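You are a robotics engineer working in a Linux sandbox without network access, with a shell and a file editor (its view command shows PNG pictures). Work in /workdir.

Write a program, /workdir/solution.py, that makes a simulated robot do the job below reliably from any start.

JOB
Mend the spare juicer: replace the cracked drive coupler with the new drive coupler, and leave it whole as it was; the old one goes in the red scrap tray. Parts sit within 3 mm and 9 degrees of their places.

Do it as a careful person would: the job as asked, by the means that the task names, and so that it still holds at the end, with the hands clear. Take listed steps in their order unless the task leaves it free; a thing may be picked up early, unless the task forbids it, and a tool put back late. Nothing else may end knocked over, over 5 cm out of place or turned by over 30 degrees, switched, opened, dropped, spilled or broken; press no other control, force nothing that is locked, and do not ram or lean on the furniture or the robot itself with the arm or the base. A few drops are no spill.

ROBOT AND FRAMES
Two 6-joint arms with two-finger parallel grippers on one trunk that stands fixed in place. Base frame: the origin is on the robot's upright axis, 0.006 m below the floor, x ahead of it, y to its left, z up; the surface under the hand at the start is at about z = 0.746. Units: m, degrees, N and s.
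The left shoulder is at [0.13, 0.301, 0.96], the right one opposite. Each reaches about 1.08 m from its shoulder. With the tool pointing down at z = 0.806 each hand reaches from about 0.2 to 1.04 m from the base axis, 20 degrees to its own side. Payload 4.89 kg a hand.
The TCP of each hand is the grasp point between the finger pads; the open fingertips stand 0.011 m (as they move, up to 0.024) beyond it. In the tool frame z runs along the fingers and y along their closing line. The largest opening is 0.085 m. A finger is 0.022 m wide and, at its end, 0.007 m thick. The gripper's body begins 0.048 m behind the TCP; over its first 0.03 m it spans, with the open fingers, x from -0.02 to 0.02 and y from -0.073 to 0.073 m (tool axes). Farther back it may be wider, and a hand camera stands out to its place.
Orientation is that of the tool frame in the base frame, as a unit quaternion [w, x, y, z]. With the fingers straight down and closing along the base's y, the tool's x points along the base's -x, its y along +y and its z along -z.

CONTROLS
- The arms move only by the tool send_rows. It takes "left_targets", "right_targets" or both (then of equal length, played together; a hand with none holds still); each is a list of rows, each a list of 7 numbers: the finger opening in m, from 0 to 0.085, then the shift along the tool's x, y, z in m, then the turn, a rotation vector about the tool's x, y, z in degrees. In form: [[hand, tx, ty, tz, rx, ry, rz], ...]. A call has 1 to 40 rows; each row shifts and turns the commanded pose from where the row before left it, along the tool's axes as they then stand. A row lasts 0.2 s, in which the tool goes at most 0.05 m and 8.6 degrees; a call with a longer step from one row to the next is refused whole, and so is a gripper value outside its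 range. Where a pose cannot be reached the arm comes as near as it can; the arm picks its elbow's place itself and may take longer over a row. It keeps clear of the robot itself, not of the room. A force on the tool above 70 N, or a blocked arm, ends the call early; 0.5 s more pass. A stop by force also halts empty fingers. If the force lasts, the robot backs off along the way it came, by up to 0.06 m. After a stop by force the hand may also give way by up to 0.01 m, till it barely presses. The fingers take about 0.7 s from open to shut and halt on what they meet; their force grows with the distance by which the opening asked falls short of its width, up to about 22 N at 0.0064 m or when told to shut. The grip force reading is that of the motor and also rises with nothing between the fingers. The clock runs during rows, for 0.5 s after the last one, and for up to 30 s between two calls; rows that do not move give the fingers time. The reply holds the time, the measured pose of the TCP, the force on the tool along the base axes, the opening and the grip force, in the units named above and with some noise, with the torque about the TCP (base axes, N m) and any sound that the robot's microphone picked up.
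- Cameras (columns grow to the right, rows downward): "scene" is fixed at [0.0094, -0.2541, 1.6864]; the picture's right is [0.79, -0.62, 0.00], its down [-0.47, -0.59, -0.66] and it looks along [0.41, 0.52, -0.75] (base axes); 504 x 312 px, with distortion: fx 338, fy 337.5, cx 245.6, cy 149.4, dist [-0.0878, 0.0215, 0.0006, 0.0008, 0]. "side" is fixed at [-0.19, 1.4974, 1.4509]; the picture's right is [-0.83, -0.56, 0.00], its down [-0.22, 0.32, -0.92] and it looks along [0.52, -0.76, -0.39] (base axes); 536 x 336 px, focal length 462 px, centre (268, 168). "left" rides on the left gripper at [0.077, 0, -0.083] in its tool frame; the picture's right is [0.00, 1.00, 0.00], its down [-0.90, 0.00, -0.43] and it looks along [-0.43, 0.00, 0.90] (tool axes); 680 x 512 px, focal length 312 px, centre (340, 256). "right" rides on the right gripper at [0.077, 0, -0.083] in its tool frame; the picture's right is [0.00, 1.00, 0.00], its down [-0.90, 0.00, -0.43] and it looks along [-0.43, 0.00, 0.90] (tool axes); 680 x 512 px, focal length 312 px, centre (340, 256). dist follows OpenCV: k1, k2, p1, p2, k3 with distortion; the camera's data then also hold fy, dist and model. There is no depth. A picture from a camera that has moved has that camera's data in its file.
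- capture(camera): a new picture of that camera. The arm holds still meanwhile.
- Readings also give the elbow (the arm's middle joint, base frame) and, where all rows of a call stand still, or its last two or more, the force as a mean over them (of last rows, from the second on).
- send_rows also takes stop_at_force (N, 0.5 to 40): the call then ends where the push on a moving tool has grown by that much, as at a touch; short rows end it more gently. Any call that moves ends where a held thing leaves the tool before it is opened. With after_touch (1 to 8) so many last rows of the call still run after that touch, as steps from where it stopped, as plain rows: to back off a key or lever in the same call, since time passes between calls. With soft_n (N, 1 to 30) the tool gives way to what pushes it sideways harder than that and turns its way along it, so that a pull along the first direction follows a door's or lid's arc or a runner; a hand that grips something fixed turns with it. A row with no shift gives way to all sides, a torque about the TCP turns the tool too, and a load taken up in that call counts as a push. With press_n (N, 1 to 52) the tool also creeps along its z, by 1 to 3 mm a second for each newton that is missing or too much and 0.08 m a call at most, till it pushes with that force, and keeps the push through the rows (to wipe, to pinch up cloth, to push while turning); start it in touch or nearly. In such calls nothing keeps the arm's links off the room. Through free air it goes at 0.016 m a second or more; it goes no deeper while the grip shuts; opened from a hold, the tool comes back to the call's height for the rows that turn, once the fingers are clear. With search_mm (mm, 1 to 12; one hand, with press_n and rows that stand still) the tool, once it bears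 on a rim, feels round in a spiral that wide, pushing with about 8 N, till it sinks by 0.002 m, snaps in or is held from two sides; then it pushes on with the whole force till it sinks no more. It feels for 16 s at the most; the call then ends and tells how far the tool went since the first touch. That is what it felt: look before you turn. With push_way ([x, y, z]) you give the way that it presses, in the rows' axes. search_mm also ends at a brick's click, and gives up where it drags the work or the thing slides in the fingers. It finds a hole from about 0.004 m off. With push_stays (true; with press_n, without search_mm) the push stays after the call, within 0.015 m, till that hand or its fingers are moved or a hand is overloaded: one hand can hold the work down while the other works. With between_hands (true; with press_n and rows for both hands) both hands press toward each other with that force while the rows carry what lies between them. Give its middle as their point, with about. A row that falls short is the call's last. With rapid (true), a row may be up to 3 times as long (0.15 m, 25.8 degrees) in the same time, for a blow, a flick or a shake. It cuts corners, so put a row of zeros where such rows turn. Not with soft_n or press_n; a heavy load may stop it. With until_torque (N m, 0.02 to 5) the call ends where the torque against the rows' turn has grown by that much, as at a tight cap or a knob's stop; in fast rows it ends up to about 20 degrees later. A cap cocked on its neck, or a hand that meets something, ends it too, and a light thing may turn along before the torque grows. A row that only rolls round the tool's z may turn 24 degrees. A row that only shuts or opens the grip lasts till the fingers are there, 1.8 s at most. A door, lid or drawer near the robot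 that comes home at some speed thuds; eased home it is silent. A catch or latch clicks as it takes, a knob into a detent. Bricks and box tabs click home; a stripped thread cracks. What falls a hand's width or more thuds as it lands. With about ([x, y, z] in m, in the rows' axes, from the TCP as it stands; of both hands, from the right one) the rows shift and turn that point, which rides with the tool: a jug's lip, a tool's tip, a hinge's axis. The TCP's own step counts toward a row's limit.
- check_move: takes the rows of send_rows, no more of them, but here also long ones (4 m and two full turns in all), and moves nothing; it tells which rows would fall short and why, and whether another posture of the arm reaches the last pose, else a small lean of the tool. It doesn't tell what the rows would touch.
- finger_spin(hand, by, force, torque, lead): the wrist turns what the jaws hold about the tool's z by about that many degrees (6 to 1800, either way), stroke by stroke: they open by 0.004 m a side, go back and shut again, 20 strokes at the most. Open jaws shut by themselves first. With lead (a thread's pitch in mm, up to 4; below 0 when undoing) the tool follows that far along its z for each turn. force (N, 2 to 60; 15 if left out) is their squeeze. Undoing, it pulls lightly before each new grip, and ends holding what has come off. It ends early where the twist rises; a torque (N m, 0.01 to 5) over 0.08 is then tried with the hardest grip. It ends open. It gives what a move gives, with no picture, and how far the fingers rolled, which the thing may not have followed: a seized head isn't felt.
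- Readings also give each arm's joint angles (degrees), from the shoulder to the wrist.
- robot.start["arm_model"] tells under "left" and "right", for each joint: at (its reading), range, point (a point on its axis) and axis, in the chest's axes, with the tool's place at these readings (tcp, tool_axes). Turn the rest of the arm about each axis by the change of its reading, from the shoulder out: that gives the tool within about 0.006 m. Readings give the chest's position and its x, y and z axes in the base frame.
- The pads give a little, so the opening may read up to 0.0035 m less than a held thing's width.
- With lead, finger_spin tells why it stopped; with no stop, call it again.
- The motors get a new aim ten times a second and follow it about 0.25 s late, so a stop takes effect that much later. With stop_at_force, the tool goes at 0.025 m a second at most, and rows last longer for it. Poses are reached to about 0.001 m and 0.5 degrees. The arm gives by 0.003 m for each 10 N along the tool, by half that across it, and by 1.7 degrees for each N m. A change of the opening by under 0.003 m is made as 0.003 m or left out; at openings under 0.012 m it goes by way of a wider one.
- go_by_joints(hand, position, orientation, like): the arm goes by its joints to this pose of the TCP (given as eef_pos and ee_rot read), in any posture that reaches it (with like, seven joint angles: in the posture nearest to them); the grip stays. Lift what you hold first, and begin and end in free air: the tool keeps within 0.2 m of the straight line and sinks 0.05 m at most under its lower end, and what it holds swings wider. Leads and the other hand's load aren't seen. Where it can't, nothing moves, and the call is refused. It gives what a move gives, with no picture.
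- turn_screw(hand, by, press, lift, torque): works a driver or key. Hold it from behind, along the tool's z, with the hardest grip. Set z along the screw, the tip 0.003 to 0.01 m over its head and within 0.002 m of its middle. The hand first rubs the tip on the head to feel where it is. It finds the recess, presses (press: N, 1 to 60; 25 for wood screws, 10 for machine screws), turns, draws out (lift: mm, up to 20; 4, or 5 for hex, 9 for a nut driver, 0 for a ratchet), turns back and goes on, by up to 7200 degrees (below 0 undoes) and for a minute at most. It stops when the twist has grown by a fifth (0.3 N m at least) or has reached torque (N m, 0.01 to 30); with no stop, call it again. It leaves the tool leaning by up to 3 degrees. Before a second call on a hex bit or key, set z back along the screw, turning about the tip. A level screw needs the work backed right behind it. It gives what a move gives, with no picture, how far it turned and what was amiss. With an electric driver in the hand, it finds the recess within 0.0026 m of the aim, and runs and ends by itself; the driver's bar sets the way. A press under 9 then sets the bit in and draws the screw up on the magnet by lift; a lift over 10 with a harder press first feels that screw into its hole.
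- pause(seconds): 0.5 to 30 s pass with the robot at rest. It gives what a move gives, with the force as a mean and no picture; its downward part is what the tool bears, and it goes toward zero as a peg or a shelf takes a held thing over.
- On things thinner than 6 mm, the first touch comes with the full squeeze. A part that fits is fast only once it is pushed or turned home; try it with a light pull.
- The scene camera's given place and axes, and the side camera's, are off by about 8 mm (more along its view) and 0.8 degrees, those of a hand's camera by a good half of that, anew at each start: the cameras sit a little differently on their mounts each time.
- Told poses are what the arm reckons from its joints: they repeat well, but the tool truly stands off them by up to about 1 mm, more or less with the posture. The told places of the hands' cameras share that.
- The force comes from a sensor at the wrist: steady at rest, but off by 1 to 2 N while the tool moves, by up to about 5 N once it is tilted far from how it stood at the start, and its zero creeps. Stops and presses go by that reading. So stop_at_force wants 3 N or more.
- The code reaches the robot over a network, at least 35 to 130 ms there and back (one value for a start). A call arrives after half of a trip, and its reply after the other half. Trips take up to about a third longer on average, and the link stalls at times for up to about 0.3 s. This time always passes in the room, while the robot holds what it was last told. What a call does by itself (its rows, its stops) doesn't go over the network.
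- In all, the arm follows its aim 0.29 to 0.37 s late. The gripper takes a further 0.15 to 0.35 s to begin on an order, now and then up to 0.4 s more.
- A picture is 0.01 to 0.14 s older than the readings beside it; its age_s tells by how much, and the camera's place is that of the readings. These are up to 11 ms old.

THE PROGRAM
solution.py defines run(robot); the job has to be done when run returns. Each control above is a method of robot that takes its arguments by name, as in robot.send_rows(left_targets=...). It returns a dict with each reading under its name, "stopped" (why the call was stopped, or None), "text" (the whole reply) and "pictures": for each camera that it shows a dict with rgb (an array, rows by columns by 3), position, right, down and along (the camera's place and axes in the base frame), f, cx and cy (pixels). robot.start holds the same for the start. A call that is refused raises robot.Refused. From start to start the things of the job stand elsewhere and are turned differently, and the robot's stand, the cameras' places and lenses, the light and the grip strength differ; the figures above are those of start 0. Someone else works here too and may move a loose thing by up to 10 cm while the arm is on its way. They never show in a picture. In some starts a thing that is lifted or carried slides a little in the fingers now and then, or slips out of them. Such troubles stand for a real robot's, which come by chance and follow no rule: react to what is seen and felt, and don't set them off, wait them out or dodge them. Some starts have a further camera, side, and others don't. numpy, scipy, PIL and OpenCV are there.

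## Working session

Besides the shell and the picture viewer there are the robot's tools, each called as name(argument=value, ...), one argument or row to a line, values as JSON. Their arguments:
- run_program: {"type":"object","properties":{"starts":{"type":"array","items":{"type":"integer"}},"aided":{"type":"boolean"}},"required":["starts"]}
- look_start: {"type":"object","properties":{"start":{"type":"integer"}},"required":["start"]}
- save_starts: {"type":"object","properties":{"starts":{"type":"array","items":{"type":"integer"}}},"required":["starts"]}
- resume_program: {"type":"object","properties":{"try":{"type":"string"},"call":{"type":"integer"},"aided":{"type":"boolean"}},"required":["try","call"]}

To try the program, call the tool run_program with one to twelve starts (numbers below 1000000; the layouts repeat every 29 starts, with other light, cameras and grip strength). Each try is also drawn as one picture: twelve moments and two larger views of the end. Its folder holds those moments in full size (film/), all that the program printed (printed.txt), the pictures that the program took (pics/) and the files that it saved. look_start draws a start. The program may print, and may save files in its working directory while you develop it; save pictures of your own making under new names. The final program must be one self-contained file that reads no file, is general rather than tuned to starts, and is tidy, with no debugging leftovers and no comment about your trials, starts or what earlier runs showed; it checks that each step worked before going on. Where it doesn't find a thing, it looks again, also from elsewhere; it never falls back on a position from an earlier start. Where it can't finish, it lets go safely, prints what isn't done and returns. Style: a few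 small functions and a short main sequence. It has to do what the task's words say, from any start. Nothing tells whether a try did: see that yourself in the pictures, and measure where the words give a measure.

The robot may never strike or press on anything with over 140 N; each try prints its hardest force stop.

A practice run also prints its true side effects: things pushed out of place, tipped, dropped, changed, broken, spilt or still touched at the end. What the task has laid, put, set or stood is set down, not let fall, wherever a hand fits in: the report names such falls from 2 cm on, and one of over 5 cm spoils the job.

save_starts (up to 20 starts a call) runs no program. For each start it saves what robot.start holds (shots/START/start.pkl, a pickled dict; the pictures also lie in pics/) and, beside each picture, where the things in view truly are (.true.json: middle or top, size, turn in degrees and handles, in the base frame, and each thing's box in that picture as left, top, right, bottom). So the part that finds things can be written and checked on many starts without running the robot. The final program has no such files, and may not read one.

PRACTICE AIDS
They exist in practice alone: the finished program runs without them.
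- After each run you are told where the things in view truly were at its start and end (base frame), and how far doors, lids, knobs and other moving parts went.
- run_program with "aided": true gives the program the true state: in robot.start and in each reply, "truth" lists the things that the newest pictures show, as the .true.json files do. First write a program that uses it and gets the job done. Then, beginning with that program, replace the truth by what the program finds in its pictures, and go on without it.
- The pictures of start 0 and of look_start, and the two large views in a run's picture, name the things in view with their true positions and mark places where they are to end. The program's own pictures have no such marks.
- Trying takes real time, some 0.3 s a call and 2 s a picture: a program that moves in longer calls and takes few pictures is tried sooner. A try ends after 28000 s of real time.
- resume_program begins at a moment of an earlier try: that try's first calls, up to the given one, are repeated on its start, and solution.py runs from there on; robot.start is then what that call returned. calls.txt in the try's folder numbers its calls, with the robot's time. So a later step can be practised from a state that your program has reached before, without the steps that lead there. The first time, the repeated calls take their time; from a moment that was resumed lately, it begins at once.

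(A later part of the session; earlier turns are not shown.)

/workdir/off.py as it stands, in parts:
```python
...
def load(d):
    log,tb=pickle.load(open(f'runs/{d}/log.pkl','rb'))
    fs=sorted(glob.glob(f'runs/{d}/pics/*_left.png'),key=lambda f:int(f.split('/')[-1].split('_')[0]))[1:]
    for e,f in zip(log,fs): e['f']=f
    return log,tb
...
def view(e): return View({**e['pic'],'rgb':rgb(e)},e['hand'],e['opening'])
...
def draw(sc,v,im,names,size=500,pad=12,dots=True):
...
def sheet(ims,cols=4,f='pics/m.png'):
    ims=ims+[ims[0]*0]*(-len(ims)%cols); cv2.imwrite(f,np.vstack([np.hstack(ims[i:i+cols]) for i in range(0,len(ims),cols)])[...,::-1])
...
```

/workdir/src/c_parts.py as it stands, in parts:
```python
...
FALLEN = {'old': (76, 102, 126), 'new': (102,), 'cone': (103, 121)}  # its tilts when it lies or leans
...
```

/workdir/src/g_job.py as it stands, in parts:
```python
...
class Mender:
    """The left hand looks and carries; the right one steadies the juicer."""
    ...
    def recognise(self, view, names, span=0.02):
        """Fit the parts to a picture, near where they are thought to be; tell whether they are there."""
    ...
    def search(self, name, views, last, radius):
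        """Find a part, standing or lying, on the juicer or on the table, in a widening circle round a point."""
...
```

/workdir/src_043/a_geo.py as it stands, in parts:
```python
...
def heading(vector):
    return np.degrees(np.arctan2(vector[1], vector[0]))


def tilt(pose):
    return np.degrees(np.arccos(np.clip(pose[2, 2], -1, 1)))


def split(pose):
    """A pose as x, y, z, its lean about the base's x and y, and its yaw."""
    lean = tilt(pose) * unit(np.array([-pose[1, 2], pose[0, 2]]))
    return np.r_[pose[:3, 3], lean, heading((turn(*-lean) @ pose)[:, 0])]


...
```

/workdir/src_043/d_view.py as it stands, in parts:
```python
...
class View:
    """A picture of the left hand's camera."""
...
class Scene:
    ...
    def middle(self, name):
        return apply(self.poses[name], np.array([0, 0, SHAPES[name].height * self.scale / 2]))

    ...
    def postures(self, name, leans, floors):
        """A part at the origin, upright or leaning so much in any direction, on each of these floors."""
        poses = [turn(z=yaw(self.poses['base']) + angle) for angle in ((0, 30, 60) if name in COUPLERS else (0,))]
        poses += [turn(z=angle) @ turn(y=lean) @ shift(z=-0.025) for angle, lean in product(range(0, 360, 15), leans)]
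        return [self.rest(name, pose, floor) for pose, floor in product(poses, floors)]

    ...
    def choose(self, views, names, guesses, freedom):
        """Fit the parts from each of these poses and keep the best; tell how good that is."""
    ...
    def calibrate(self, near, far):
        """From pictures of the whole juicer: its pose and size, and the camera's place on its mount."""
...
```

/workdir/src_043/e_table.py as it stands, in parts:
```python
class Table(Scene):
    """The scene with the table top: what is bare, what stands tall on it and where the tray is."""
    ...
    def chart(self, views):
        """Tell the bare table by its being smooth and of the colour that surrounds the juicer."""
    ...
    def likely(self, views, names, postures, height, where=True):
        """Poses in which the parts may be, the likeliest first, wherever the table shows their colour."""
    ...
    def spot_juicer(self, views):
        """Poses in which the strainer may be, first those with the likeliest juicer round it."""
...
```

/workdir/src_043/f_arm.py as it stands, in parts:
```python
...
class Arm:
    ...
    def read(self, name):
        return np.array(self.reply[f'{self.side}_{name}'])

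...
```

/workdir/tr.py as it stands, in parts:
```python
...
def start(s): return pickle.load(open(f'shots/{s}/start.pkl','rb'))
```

run_program(
  starts=[4013,4014,4015,4016,4017,4018,4019,4020,4021,4022,4023,4024],
)

```text
start 4013: the program ran to its end; ended at 565 s after 220 calls; force stops 0; side effects: none; picture: runs/044_start4013/film.png
truly, at the start (base frame, m): spare juicer middle [0.813, 0.132, 0.796], turned -105.0 degrees; new drive coupler middle [0.922, 0.249, 0.769], turned -50.0 degrees; juicer bowl middle [0.798, 0.136, 0.864], turned -105.0 degrees; pulp strainer middle [0.813, 0.132, 0.894], turned -105.0 degrees; reamer cone middle [0.813, 0.132, 0.911], turned -105.0 degrees; juicer cover middle [0.813, 0.132, 0.935], turned -105.0 degrees; scrap tray top [0.604, -0.125, 0.738], turned -120.0 degrees; red scrap tray middle [0.604, -0.125, 0.749], turned -120.0 degrees
truly, at the end (base frame, m): spare juicer middle [0.813, 0.132, 0.796], turned -105.0 degrees; new drive coupler middle [0.813, 0.132, 0.87], turned -14.0 degrees; juicer bowl middle [0.798, 0.137, 0.864], turned -104.0 degrees; pulp strainer middle [0.813, 0.133, 0.894], turned -102.0 degrees; reamer cone middle [0.812, 0.132, 0.912], turned -14.0 degrees; juicer cover middle [0.813, 0.133, 0.935], turned -100.0 degrees; cracked drive coupler middle [0.603, -0.127, 0.772], turned -104.0 degrees; scrap tray top [0.604, -0.125, 0.738], turned -120.0 degrees
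cone: stopped in row 13 (left hand): the held thing left the tool; the commanded pose is now the measured one; trying again
The juicer is mended.

start 4014: the program ran to its end; ended at 536 s after 197 calls; force stops 0; side effects: none; picture: runs/044_start4014/film.png
truly, at the start (base frame, m): spare juicer middle [0.61, 0.227, 0.804], turned -49.0 degrees; new drive coupler middle [0.512, 0.436, 0.778], turned -27.0 degrees; juicer bowl middle [0.599, 0.217, 0.87], turned -49.0 degrees; pulp strainer middle [0.61, 0.227, 0.899], turned -49.0 degrees; reamer cone middle [0.61, 0.227, 0.915], turned -49.0 degrees; juicer cover middle [0.61, 0.227, 0.937], turned -49.0 degrees; scrap tray top [0.545, -0.229, 0.75], turned -87.0 degrees; red scrap tray middle [0.545, -0.229, 0.76], turned -87.0 degrees
truly, at the end (base frame, m): spare juicer middle [0.61, 0.227, 0.804], turned -49.0 degrees; new drive coupler middle [0.61, 0.227, 0.875], turned -49.0 degrees; juicer bowl middle [0.6, 0.217, 0.87], turned -49.0 degrees; pulp strainer middle [0.611, 0.227, 0.899], turned -50.0 degrees; reamer cone middle [0.61, 0.227, 0.915], turned -50.0 degrees; juicer cover middle [0.61, 0.228, 0.937], turned -50.0 degrees; cracked drive coupler middle [0.545, -0.233, 0.782], turned -49.0 degrees; scrap tray top [0.545, -0.229, 0.75], turned -87.0 degrees
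The juicer is mended.

start 4015: the program ran to its end; ended at 574 s after 221 calls; force stops 0; side effects: none; picture: runs/044_start4015/film.png
truly, at the start (base frame, m): spare juicer middle [0.503, 0.285, 0.803], turned -114.0 degrees; new drive coupler middle [0.564, 0.524, 0.775], turned -4.0 degrees; juicer bowl middle [0.489, 0.291, 0.872], turned -114.0 degrees; pulp strainer middle [0.503, 0.285, 0.903], turned -114.0 degrees; reamer cone middle [0.503, 0.285, 0.92], turned -114.0 degrees; juicer cover middle [0.503, 0.285, 0.943], turned -114.0 degrees; scrap tray top [0.378, -0.097, 0.744], turned -95.0 degrees; red scrap tray middle [0.378, -0.097, 0.755], turned -95.0 degrees; spare juicer leaflet middle [0.764, 0.608, 0.865], turned -102.0 degrees
truly, at the end (base frame, m): spare juicer middle [0.501, 0.285, 0.803], turned -114.0 degrees; new drive coupler middle [0.501, 0.285, 0.877], turned -25.0 degrees; juicer bowl middle [0.488, 0.292, 0.872], turned -115.0 degrees; pulp strainer middle [0.501, 0.284, 0.903], turned -115.0 degrees; reamer cone middle [0.501, 0.285, 0.92], turned -115.0 degrees; juicer cover middle [0.501, 0.284, 0.943], turned -117.0 degrees; cracked drive coupler middle [0.377, -0.1, 0.779], turned -115.0 degrees; scrap tray top [0.378, -0.097, 0.744], turned -95.0 degrees
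The juicer is mended.

start 4016: the program ran to its end; ended at 982 s after 325 calls; force stops 0; side effects: none; picture: runs/044_start4016/film.png
truly, at the start (base frame, m): spare juicer middle [0.641, 0.196, 0.793], turned -115.0 degrees; new drive coupler middle [0.444, 0.241, 0.766], turned 50.0 degrees; juicer bowl middle [0.627, 0.203, 0.862], turned -115.0 degrees; pulp strainer middle [0.641, 0.196, 0.892], turned -115.0 degrees; reamer cone middle [0.641, 0.196, 0.909], turned -115.0 degrees; juicer cover middle [0.641, 0.196, 0.932], turned -115.0 degrees; scrap tray top [0.4, -0.113, 0.735], turned -93.0 degrees; juice glass middle [0.803, -0.241, 0.78], turned -93.0 degrees; red scrap tray middle [0.4, -0.113, 0.746], turned -93.0 degrees; juice glass middle [0.886, -0.2, 0.78], turned -93.0 degrees; juice glass middle [0.88, -0.29, 0.78], turned -93.0 degrees
truly, at the end (base frame, m): spare juicer middle [0.641, 0.196, 0.793], turned -115.0 degrees; new drive coupler middle [0.641, 0.197, 0.867], turned 64.0 degrees; juicer bowl middle [0.627, 0.202, 0.862], turned -116.0 degrees; pulp strainer middle [0.641, 0.196, 0.892], turned -120.0 degrees; reamer cone middle [0.906, 0.184, 0.756], turned 145.0 degrees; juicer cover middle [0.551, 0.45, 0.77], turned -115.0 degrees; scrap tray top [0.4, -0.113, 0.735], turned -93.0 degrees; spare juicer leaflet middle [0.852, 0.555, 0.873], turned -81.0 degrees; steel bowl middle [1.338, 0.195, 0.967], turned 48.0 degrees; juice glass middle [0.886, -0.2, 0.78], turned -93.0 degrees
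cone: it slipped in the fingers; trying again
cone: it slipped out of the fingers; trying again
cone: stopped in row 8 (left hand): the held thing left the tool; the commanded pose is now the measured one; trying again
cone: there is no room for the hand; trying again
cone: there is no room for the hand; trying again
cone: there is no room for the hand; trying again
Stopped: the cone was not found. Not done: fitting the cone, fitting the cover

start 4017: the program ran to its end; ended at 569 s after 220 calls; force stops 0; side effects: none; picture: runs/044_start4017/film.png
truly, at the start (base frame, m): spare juicer middle [0.538, 0.188, 0.794], turned -10.0 degrees; new drive coupler middle [0.383, 0.254, 0.768], turned 78.0 degrees; juicer bowl middle [0.536, 0.173, 0.86], turned -10.0 degrees; pulp strainer middle [0.538, 0.188, 0.889], turned -10.0 degrees; reamer cone middle [0.538, 0.188, 0.906], turned -10.0 degrees; juicer cover middle [0.538, 0.188, 0.928], turned -10.0 degrees; scrap tray top [0.486, -0.202, 0.739], turned -82.0 degrees; spare juicer leaflet middle [0.831, 0.43, 0.875], turned -89.0 degrees; red scrap tray middle [0.486, -0.202, 0.749], turned -82.0 degrees
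truly, at the end (base frame, m): spare juicer middle [0.538, 0.188, 0.794], turned -10.0 degrees; new drive coupler middle [0.539, 0.188, 0.865], turned 81.0 degrees; juicer bowl middle [0.536, 0.172, 0.86], turned -10.0 degrees; pulp strainer middle [0.538, 0.188, 0.889], turned -10.0 degrees; reamer cone middle [0.54, 0.188, 0.906], turned -9.0 degrees; juicer cover middle [0.539, 0.189, 0.928], turned -9.0 degrees; cracked drive coupler middle [0.485, -0.202, 0.772], turned -9.0 degrees; scrap tray top [0.486, -0.202, 0.739], turned -82.0 degrees
The juicer is mended.

start 4018: the program ran to its end; ended at 584 s after 233 calls; force stops 0; side effects: none; picture: runs/044_start4018/film.png
truly, at the start (base frame, m): spare juicer middle [0.724, 0.07, 0.796], turned -146.0 degrees; new drive coupler middle [1.057, 0.328, 0.769], turned -5.0 degrees; juicer bowl middle [0.715, 0.083, 0.864], turned -146.0 degrees; pulp strainer middle [0.724, 0.07, 0.894], turned -146.0 degrees; reamer cone middle [0.724, 0.07, 0.91], turned -146.0 degrees; juicer cover middle [0.724, 0.07, 0.933], turned -146.0 degrees; scrap tray top [0.471, -0.071, 0.739], turned -134.0 degrees; red scrap tray middle [0.471, -0.071, 0.751], turned -134.0 degrees
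truly, at the end (base frame, m): spare juicer middle [0.724, 0.07, 0.796], turned -146.0 degrees; new drive coupler middle [0.724, 0.07, 0.869], turned 33.0 degrees; juicer bowl middle [0.715, 0.084, 0.864], turned -145.0 degrees; pulp strainer middle [0.725, 0.071, 0.894], turned -146.0 degrees; reamer cone middle [0.725, 0.07, 0.911], turned -146.0 degrees; juicer cover middle [0.725, 0.07, 0.933], turned -147.0 degrees; cracked drive coupler middle [0.471, -0.071, 0.773], turned -147.0 degrees; scrap tray top [0.471, -0.071, 0.739], turned -134.0 degrees
The juicer is mended.

start 4019: the program ran to its end; ended at 577 s after 207 calls; force stops 0; side effects: none; picture: runs/044_start4019/film.png
truly, at the start (base frame, m): spare juicer middle [0.824, 0.077, 0.797], turned -154.0 degrees; new drive coupler middle [0.92, 0.319, 0.772], turned -42.0 degrees; juicer bowl middle [0.817, 0.09, 0.86], turned -154.0 degrees; pulp strainer middle [0.824, 0.077, 0.887], turned -154.0 degrees; reamer cone middle [0.824, 0.077, 0.903], turned -154.0 degrees; juicer cover middle [0.824, 0.077, 0.924], turned -154.0 degrees; scrap tray top [0.489, -0.06, 0.744], turned -134.0 degrees
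truly, at the end (base frame, m): spare juicer middle [0.824, 0.077, 0.797], turned -154.0 degrees; new drive coupler middle [0.824, 0.077, 0.864], turned -64.0 degrees; juicer bowl middle [0.817, 0.091, 0.86], turned -154.0 degrees; pulp strainer middle [0.824, 0.078, 0.887], turned -155.0 degrees; reamer cone middle [0.824, 0.077, 0.903], turned -154.0 degrees; juicer cover middle [0.825, 0.078, 0.924], turned -154.0 degrees; cracked drive coupler middle [0.49, -0.061, 0.776], turned -154.0 degrees; scrap tray top [0.49, -0.06, 0.744], turned -134.0 degrees
The juicer is mended.

start 4020: the program ran to its end; ended at 543 s after 210 calls; force stops 0; side effects: none; picture: runs/044_start4020/film.png
truly, at the start (base frame, m): spare juicer middle [0.768, 0.09, 0.79], turned -134.0 degrees; new drive coupler middle [0.889, 0.241, 0.764], turned 104.0 degrees; juicer bowl middle [0.758, 0.101, 0.856], turned -134.0 degrees; pulp strainer middle [0.768, 0.09, 0.885], turned -134.0 degrees; reamer cone middle [0.768, 0.09, 0.902], turned -134.0 degrees; juicer cover middle [0.768, 0.09, 0.924], turned -134.0 degrees; scrap tray top [0.511, -0.091, 0.735], turned -122.0 degrees; red scrap tray middle [0.511, -0.091, 0.747], turned -122.0 degrees
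truly, at the end (base frame, m): spare juicer middle [0.767, 0.092, 0.79], turned -134.0 degrees; new drive coupler middle [0.768, 0.092, 0.861], turned 137.0 degrees; juicer bowl middle [0.757, 0.102, 0.856], turned -134.0 degrees; pulp strainer middle [0.768, 0.092, 0.885], turned -134.0 degrees; reamer cone middle [0.768, 0.091, 0.902], turned -132.0 degrees; juicer cover middle [0.768, 0.092, 0.924], turned -134.0 degrees; cracked drive coupler middle [0.51, -0.092, 0.768], turned -133.0 degrees; scrap tray top [0.511, -0.091, 0.735], turned -122.0 degrees
The juicer is mended.

start 4021: the program ran to its end; ended at 581 s after 221 calls; force stops 1, the hardest at 70 N; side effects: none; picture: runs/044_start4021/film.png
truly, at the start (base frame, m): spare juicer middle [0.535, 0.198, 0.81], turned -109.0 degrees; new drive coupler middle [0.546, 0.464, 0.782], turned 30.0 degrees; juicer bowl middle [0.52, 0.204, 0.88], turned -109.0 degrees; pulp strainer middle [0.535, 0.198, 0.91], turned -109.0 degrees; reamer cone middle [0.535, 0.198, 0.928], turned -109.0 degrees; juicer cover middle [0.535, 0.198, 0.952], turned -109.0 degrees; scrap tray top [0.485, -0.195, 0.751], turned -82.0 degrees; spare juicer leaflet middle [0.752, 0.494, 0.89], turned -89.0 degrees; red scrap tray middle [0.485, -0.195, 0.762], turned -82.0 degrees
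truly, at the end (base frame, m): spare juicer middle [0.536, 0.196, 0.81], turned -111.0 degrees; new drive coupler middle [0.535, 0.196, 0.885], turned 69.0 degrees; juicer bowl middle [0.52, 0.202, 0.88], turned -113.0 degrees; pulp strainer middle [0.534, 0.196, 0.91], turned -110.0 degrees; reamer cone middle [0.534, 0.197, 0.928], turned -110.0 degrees; juicer cover middle [0.534, 0.196, 0.952], turned -109.0 degrees; cracked drive coupler middle [0.483, -0.196, 0.786], turned -110.0 degrees; scrap tray top [0.485, -0.195, 0.751], turned -82.0 degrees
The juicer is mended.

start 4022: the program ran to its end; ended at 531 s after 206 calls; force stops 0; side effects: none; picture: runs/044_start4022/film.png
truly, at the start (base frame, m): spare juicer middle [0.828, 0.209, 0.795], turned -61.0 degrees; new drive coupler middle [0.598, 0.268, 0.767], turned 160.0 degrees; juicer bowl middle [0.814, 0.201, 0.865], turned -61.0 degrees; pulp strainer middle [0.828, 0.209, 0.896], turned -61.0 degrees; reamer cone middle [0.828, 0.209, 0.913], turned -61.0 degrees; juicer cover middle [0.828, 0.209, 0.937], turned -61.0 degrees; scrap tray top [0.823, -0.209, 0.736], turned -59.0 degrees; red scrap tray middle [0.823, -0.209, 0.747], turned -59.0 degrees
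truly, at the end (base frame, m): spare juicer middle [0.828, 0.209, 0.795], turned -61.0 degrees; new drive coupler middle [0.829, 0.209, 0.87], turned 118.0 degrees; juicer bowl middle [0.814, 0.201, 0.865], turned -61.0 degrees; pulp strainer middle [0.827, 0.209, 0.896], turned -63.0 degrees; reamer cone middle [0.829, 0.209, 0.913], turned -62.0 degrees; juicer cover middle [0.827, 0.209, 0.937], turned -63.0 degrees; cracked drive coupler middle [0.819, -0.208, 0.771], turned -69.0 degrees; scrap tray top [0.823, -0.209, 0.736], turned -59.0 degrees
The juicer is mended.

start 4023: the program ran to its end; ended at 557 s after 216 calls; force stops 0; side effects: none; picture: runs/044_start4023/film.png
truly, at the start (base frame, m): spare juicer middle [0.615, 0.228, 0.796], turned -80.0 degrees; new drive coupler middle [0.453, 0.16, 0.77], turned 73.0 degrees; juicer bowl middle [0.6, 0.225, 0.863], turned -80.0 degrees; pulp strainer middle [0.615, 0.228, 0.892], turned -80.0 degrees; reamer cone middle [0.615, 0.228, 0.909], turned -80.0 degrees; juicer cover middle [0.615, 0.228, 0.932], turned -80.0 degrees; scrap tray top [0.379, -0.234, 0.741], turned -99.0 degrees; red scrap tray middle [0.379, -0.234, 0.752], turned -99.0 degrees; spare juicer leaflet middle [0.909, 0.398, 0.873], turned -91.0 degrees
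truly, at the end (base frame, m): spare juicer middle [0.615, 0.228, 0.796], turned -80.0 degrees; new drive coupler middle [0.615, 0.227, 0.868], turned 100.0 degrees; juicer bowl middle [0.601, 0.224, 0.863], turned -80.0 degrees; pulp strainer middle [0.616, 0.227, 0.892], turned -79.0 degrees; reamer cone middle [0.615, 0.226, 0.909], turned -81.0 degrees; juicer cover middle [0.616, 0.227, 0.932], turned -80.0 degrees; cracked drive coupler middle [0.379, -0.238, 0.774], turned -80.0 degrees; scrap tray top [0.379, -0.234, 0.741], turned -99.0 degrees; spare juicer leaflet middle [0.909, 0.398, 0.873], turned -91.0 degrees
The juicer is mended.

start 4024: the program ran to its end; ended at 527 s after 199 calls; force stops 0; side effects: none; picture: runs/044_start4024/film.png
truly, at the start (base frame, m): spare juicer middle [0.709, 0.129, 0.794], turned -124.0 degrees; new drive coupler middle [0.654, 0.304, 0.767], turned -29.0 degrees; juicer bowl middle [0.696, 0.138, 0.862], turned -124.0 degrees; pulp strainer middle [0.709, 0.129, 0.892], turned -124.0 degrees; reamer cone middle [0.709, 0.129, 0.909], turned -124.0 degrees; juicer cover middle [0.709, 0.129, 0.932], turned -124.0 degrees; scrap tray top [0.453, -0.138, 0.737], turned -103.0 degrees; red scrap tray middle [0.453, -0.138, 0.748], turned -103.0 degrees
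truly, at the end (base frame, m): spare juicer middle [0.709, 0.129, 0.794], turned -124.0 degrees; new drive coupler middle [0.708, 0.129, 0.867], turned -34.0 degrees; juicer bowl middle [0.696, 0.138, 0.862], turned -123.0 degrees; pulp strainer middle [0.709, 0.129, 0.892], turned -123.0 degrees; reamer cone middle [0.708, 0.129, 0.909], turned -124.0 degrees; juicer cover middle [0.709, 0.129, 0.932], turned -124.0 degrees; cracked drive coupler middle [0.453, -0.137, 0.771], turned -123.0 degrees; scrap tray top [0.453, -0.138, 0.737], turned -103.0 degrees
The juicer is mended.
```

```bash
cd /workdir && cat > sh.py <<'E'
import glob,cv2,sys,numpy as np
fs=sorted(glob.glob(f'runs/{sys.argv[1]}/pics/*_left.png'),key=lambda f:int(f.split('/')[-1].split('_')[0]))[1:]; print(len(fs))
ims=[cv2.putText(cv2.resize(cv2.imread(f)[:400,90:590],(125,100),interpolation=cv2.INTER_AREA),str(i),(2,12),0,0.45,(0,255,255)) for i,f in enumerate(fs)][int(sys.argv[2]):]
ims+=[ims[0]*0]*(-len(ims)%15); cv2.imwrite('pics/m.png',np.vstack([np.hstack(ims[i:i+15]) for i in range(0,len(ims),15)]))
E
python3 sh.py 044_start4016 11
```

```text
91
```

View /workdir/pics/m.png

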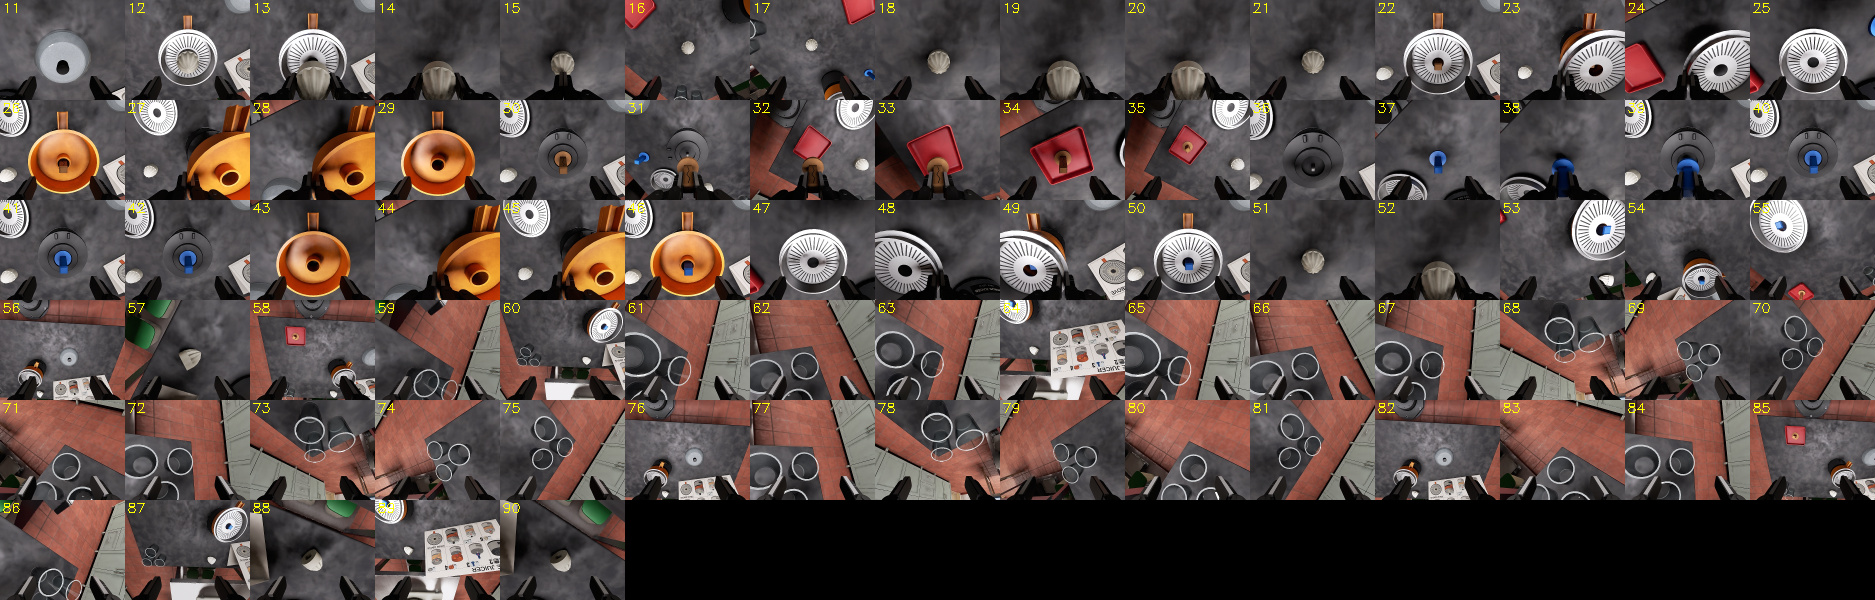

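```bash
cd /workdir && cat >> off.py <<'E'
def unaided(d):
    """views of a run without log; returns (vw(i), im(i), calibrated table)"""
    import json,os
    fs=sorted(glob.glob(f'runs/{d}/pics/*_left.png'),key=lambda f:int(f.split('/')[-1].split('_')[0]))[1:]
    e=load('042_start4009')[0][0]; rel=inv(view(e).told)@e['hand']
    im=lambda i:cv2.imread(fs[i])[...,::-1]
    def vw(i):
        v=View({**json.load(open(fs[i][:-3]+'json')),'rgb':im(i)},None,0.085); v.hand=v.told@rel; return v
    t=Table(); c=f'runs/{d}/table.pkl'
    if not os.path.exists(c):
        far,near=[vw(i) for i in range(4)],[vw(i) for i in (4,5,6)]
        t.poses={'strainer':t.spot_juicer(far)[0]}; assert t.calibrate(near,far); t.chart(far+near); any(map(t.find_tray,far)); pickle.dump(vars(t),open(c,'wb'))
    vars(t).update(pickle.load(open(c,'rb'))); return vw,im,t
E
cat > t61.py <<'E'
from off import *
np.set_printoptions(precision=0)
st=pickle.load(open(glob.glob('shots/*/start.pkl')[0],'rb'))
class R: start=st
vw,im,t=unaided('044_start4016'); m=Mender(R); m.table=t; t.poses.pop('cover'); ims=[]
for pair,close in (((55,56),57),((85,87),88),((87,89),90),((58,60),61),((60,64),65)):
    ps=[vw(i) for i in pair]; g=t.likely(ps,['cone'],t.postures('cone',FALLEN['cone'],[t.level]),0.02)[:10]
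    s=t.choose(ps,['cone'],g,[.005,.005,.001,2,2,10]); print(pair,'%.2f'%s,t.middle('cone')*1e3,'tilt %.0f head %.0f'%(tilt(t.poses['cone']),heading(t.poses['cone'][:,2])),end=' -> ')
    sc=[]; f=Table.fit
    def fit(*a,**k): r=f(t,*a,**k); sc.append((r,t.poses['cone'])); return r
    t.fit=fit; v=vw(close); ok=m.recognise(v,['cone']); del t.fit; t.poses['cone']=sc[-1][1]
    print(ok,*['%.2f'%r for r,_ in sc],t.middle('cone')*1e3,'tilt %.0f head %.0f'%(tilt(t.poses['cone']),heading(t.poses['cone'][:,2])))
    ims.append(draw(t,v,im(close),['cone'],330,30))
sheet(ims,5)
E
python3 t61.py
```

```text
(55, 56) 0.51 [ 930. -278.  757.] tilt 102 head 59 -> False 0.00 0.00 0.00 0.00 [ 930. -278.  757.] tilt 102 head 59
(85, 87) 0.63 [924. 195. 754.] tilt 127 head 16 -> False 0.18 0.20 0.21 0.20 [926. 197. 754.] tilt 127 head 17
(87, 89) 0.51 [924. 196. 753.] tilt 127 head 15 -> False 0.20 0.20 0.20 0.26 [921. 194. 747.] tilt 129 head 13
(58, 60) 0.62 [ 941. -321.  754.] tilt 122 head -1 -> True 0.10 0.31 0.31 0.35 [ 919. -333.  756.] tilt 127 head -3
(60, 64) 0.62 [ 941. -321.  754.] tilt 122 head -1 -> False 0.10 0.32 0.32 0.31 [ 922. -334.  754.] tilt 125 head 1
```

View /workdir/pics/m.png

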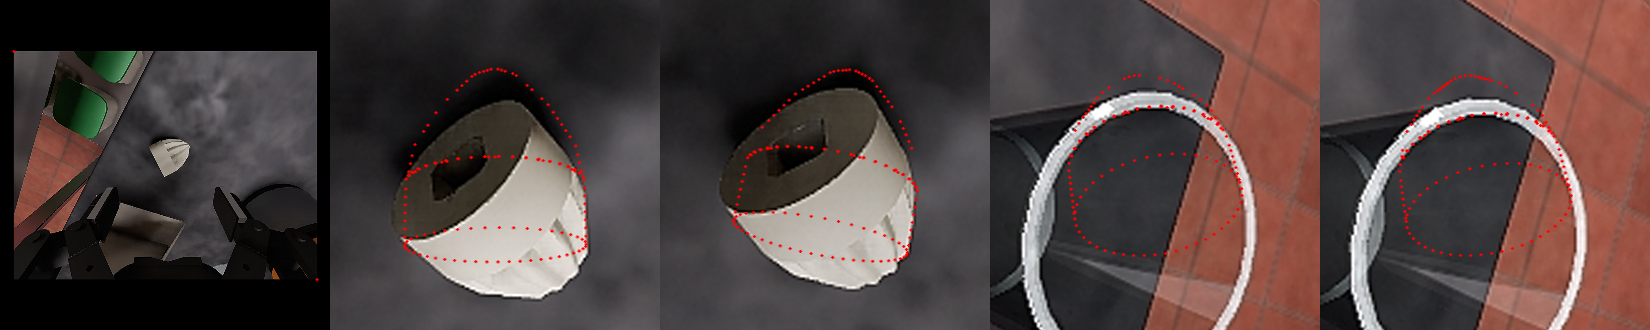

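```bash
cd /workdir && python3 - <<'E'
import glob,re,collections
T=collections.defaultdict(list)
for f in sorted(glob.glob('runs/0[2-4]*/out.txt')):
    if int(f[5:8])<24: continue
    L=open(f).read().split('\n')
    for l,n in zip(L,L[1:]):
        m=re.search(r'fit p(\d+) (cone|new|old) (\S+)',l); k=re.search(r'rec (\w+) ERR \w+ \[(.*?)\].*tilt (\S+)/(\d+)',n)
        if m and k and (float(k[3])>45 or int(k[4])>45):
            err=max(abs(float(v)) for v in k[2].split()); T[m[2],k[1],'right' if err<12 and abs(float(k[3])-int(k[4]))<12 else 'wrong'].append('%s(%s:%s)'%(m[3],f[5:8]+'_'+f[14:-8],m[1]) if k[1]=='False' else m[3])
for k in sorted(T): print(k,len(T[k]),*sorted(T[k])[:12])
E
```

```text
('cone', 'False', 'right') 1 0.24(026_25:40)
('cone', 'False', 'wrong') 64 0.00(032_2014:57) 0.03(026_22:41) 0.03(026_22:61) 0.03(026_22:65) 0.03(026_22:69) 0.03(026_22:73) 0.03(032_2014:61) 0.04(026_19:42) 0.04(026_22:50) 0.04(026_22:52) 0.04(026_25:46) 0.04(032_2014:59)
('cone', 'True', 'right') 39 0.33 0.35 0.35 0.36 0.37 0.41 0.42 0.43 0.44 0.44 0.45 0.45
('cone', 'True', 'wrong') 27 0.21 0.25 0.25 0.26 0.27 0.27 0.27 0.28 0.30 0.31 0.32 0.33
('new', 'False', 'right') 1 0.38(026_25:20)
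('new', 'False', 'wrong') 4 0.00(024_22:59) 0.05(024_22:61) 0.08(024_22:66) 0.19(024_22:64)
('new', 'True', 'right') 35 0.41 0.57 0.59 0.60 0.61 0.61 0.61 0.62 0.62 0.63 0.63 0.63
('new', 'True', 'wrong') 1 0.30
```

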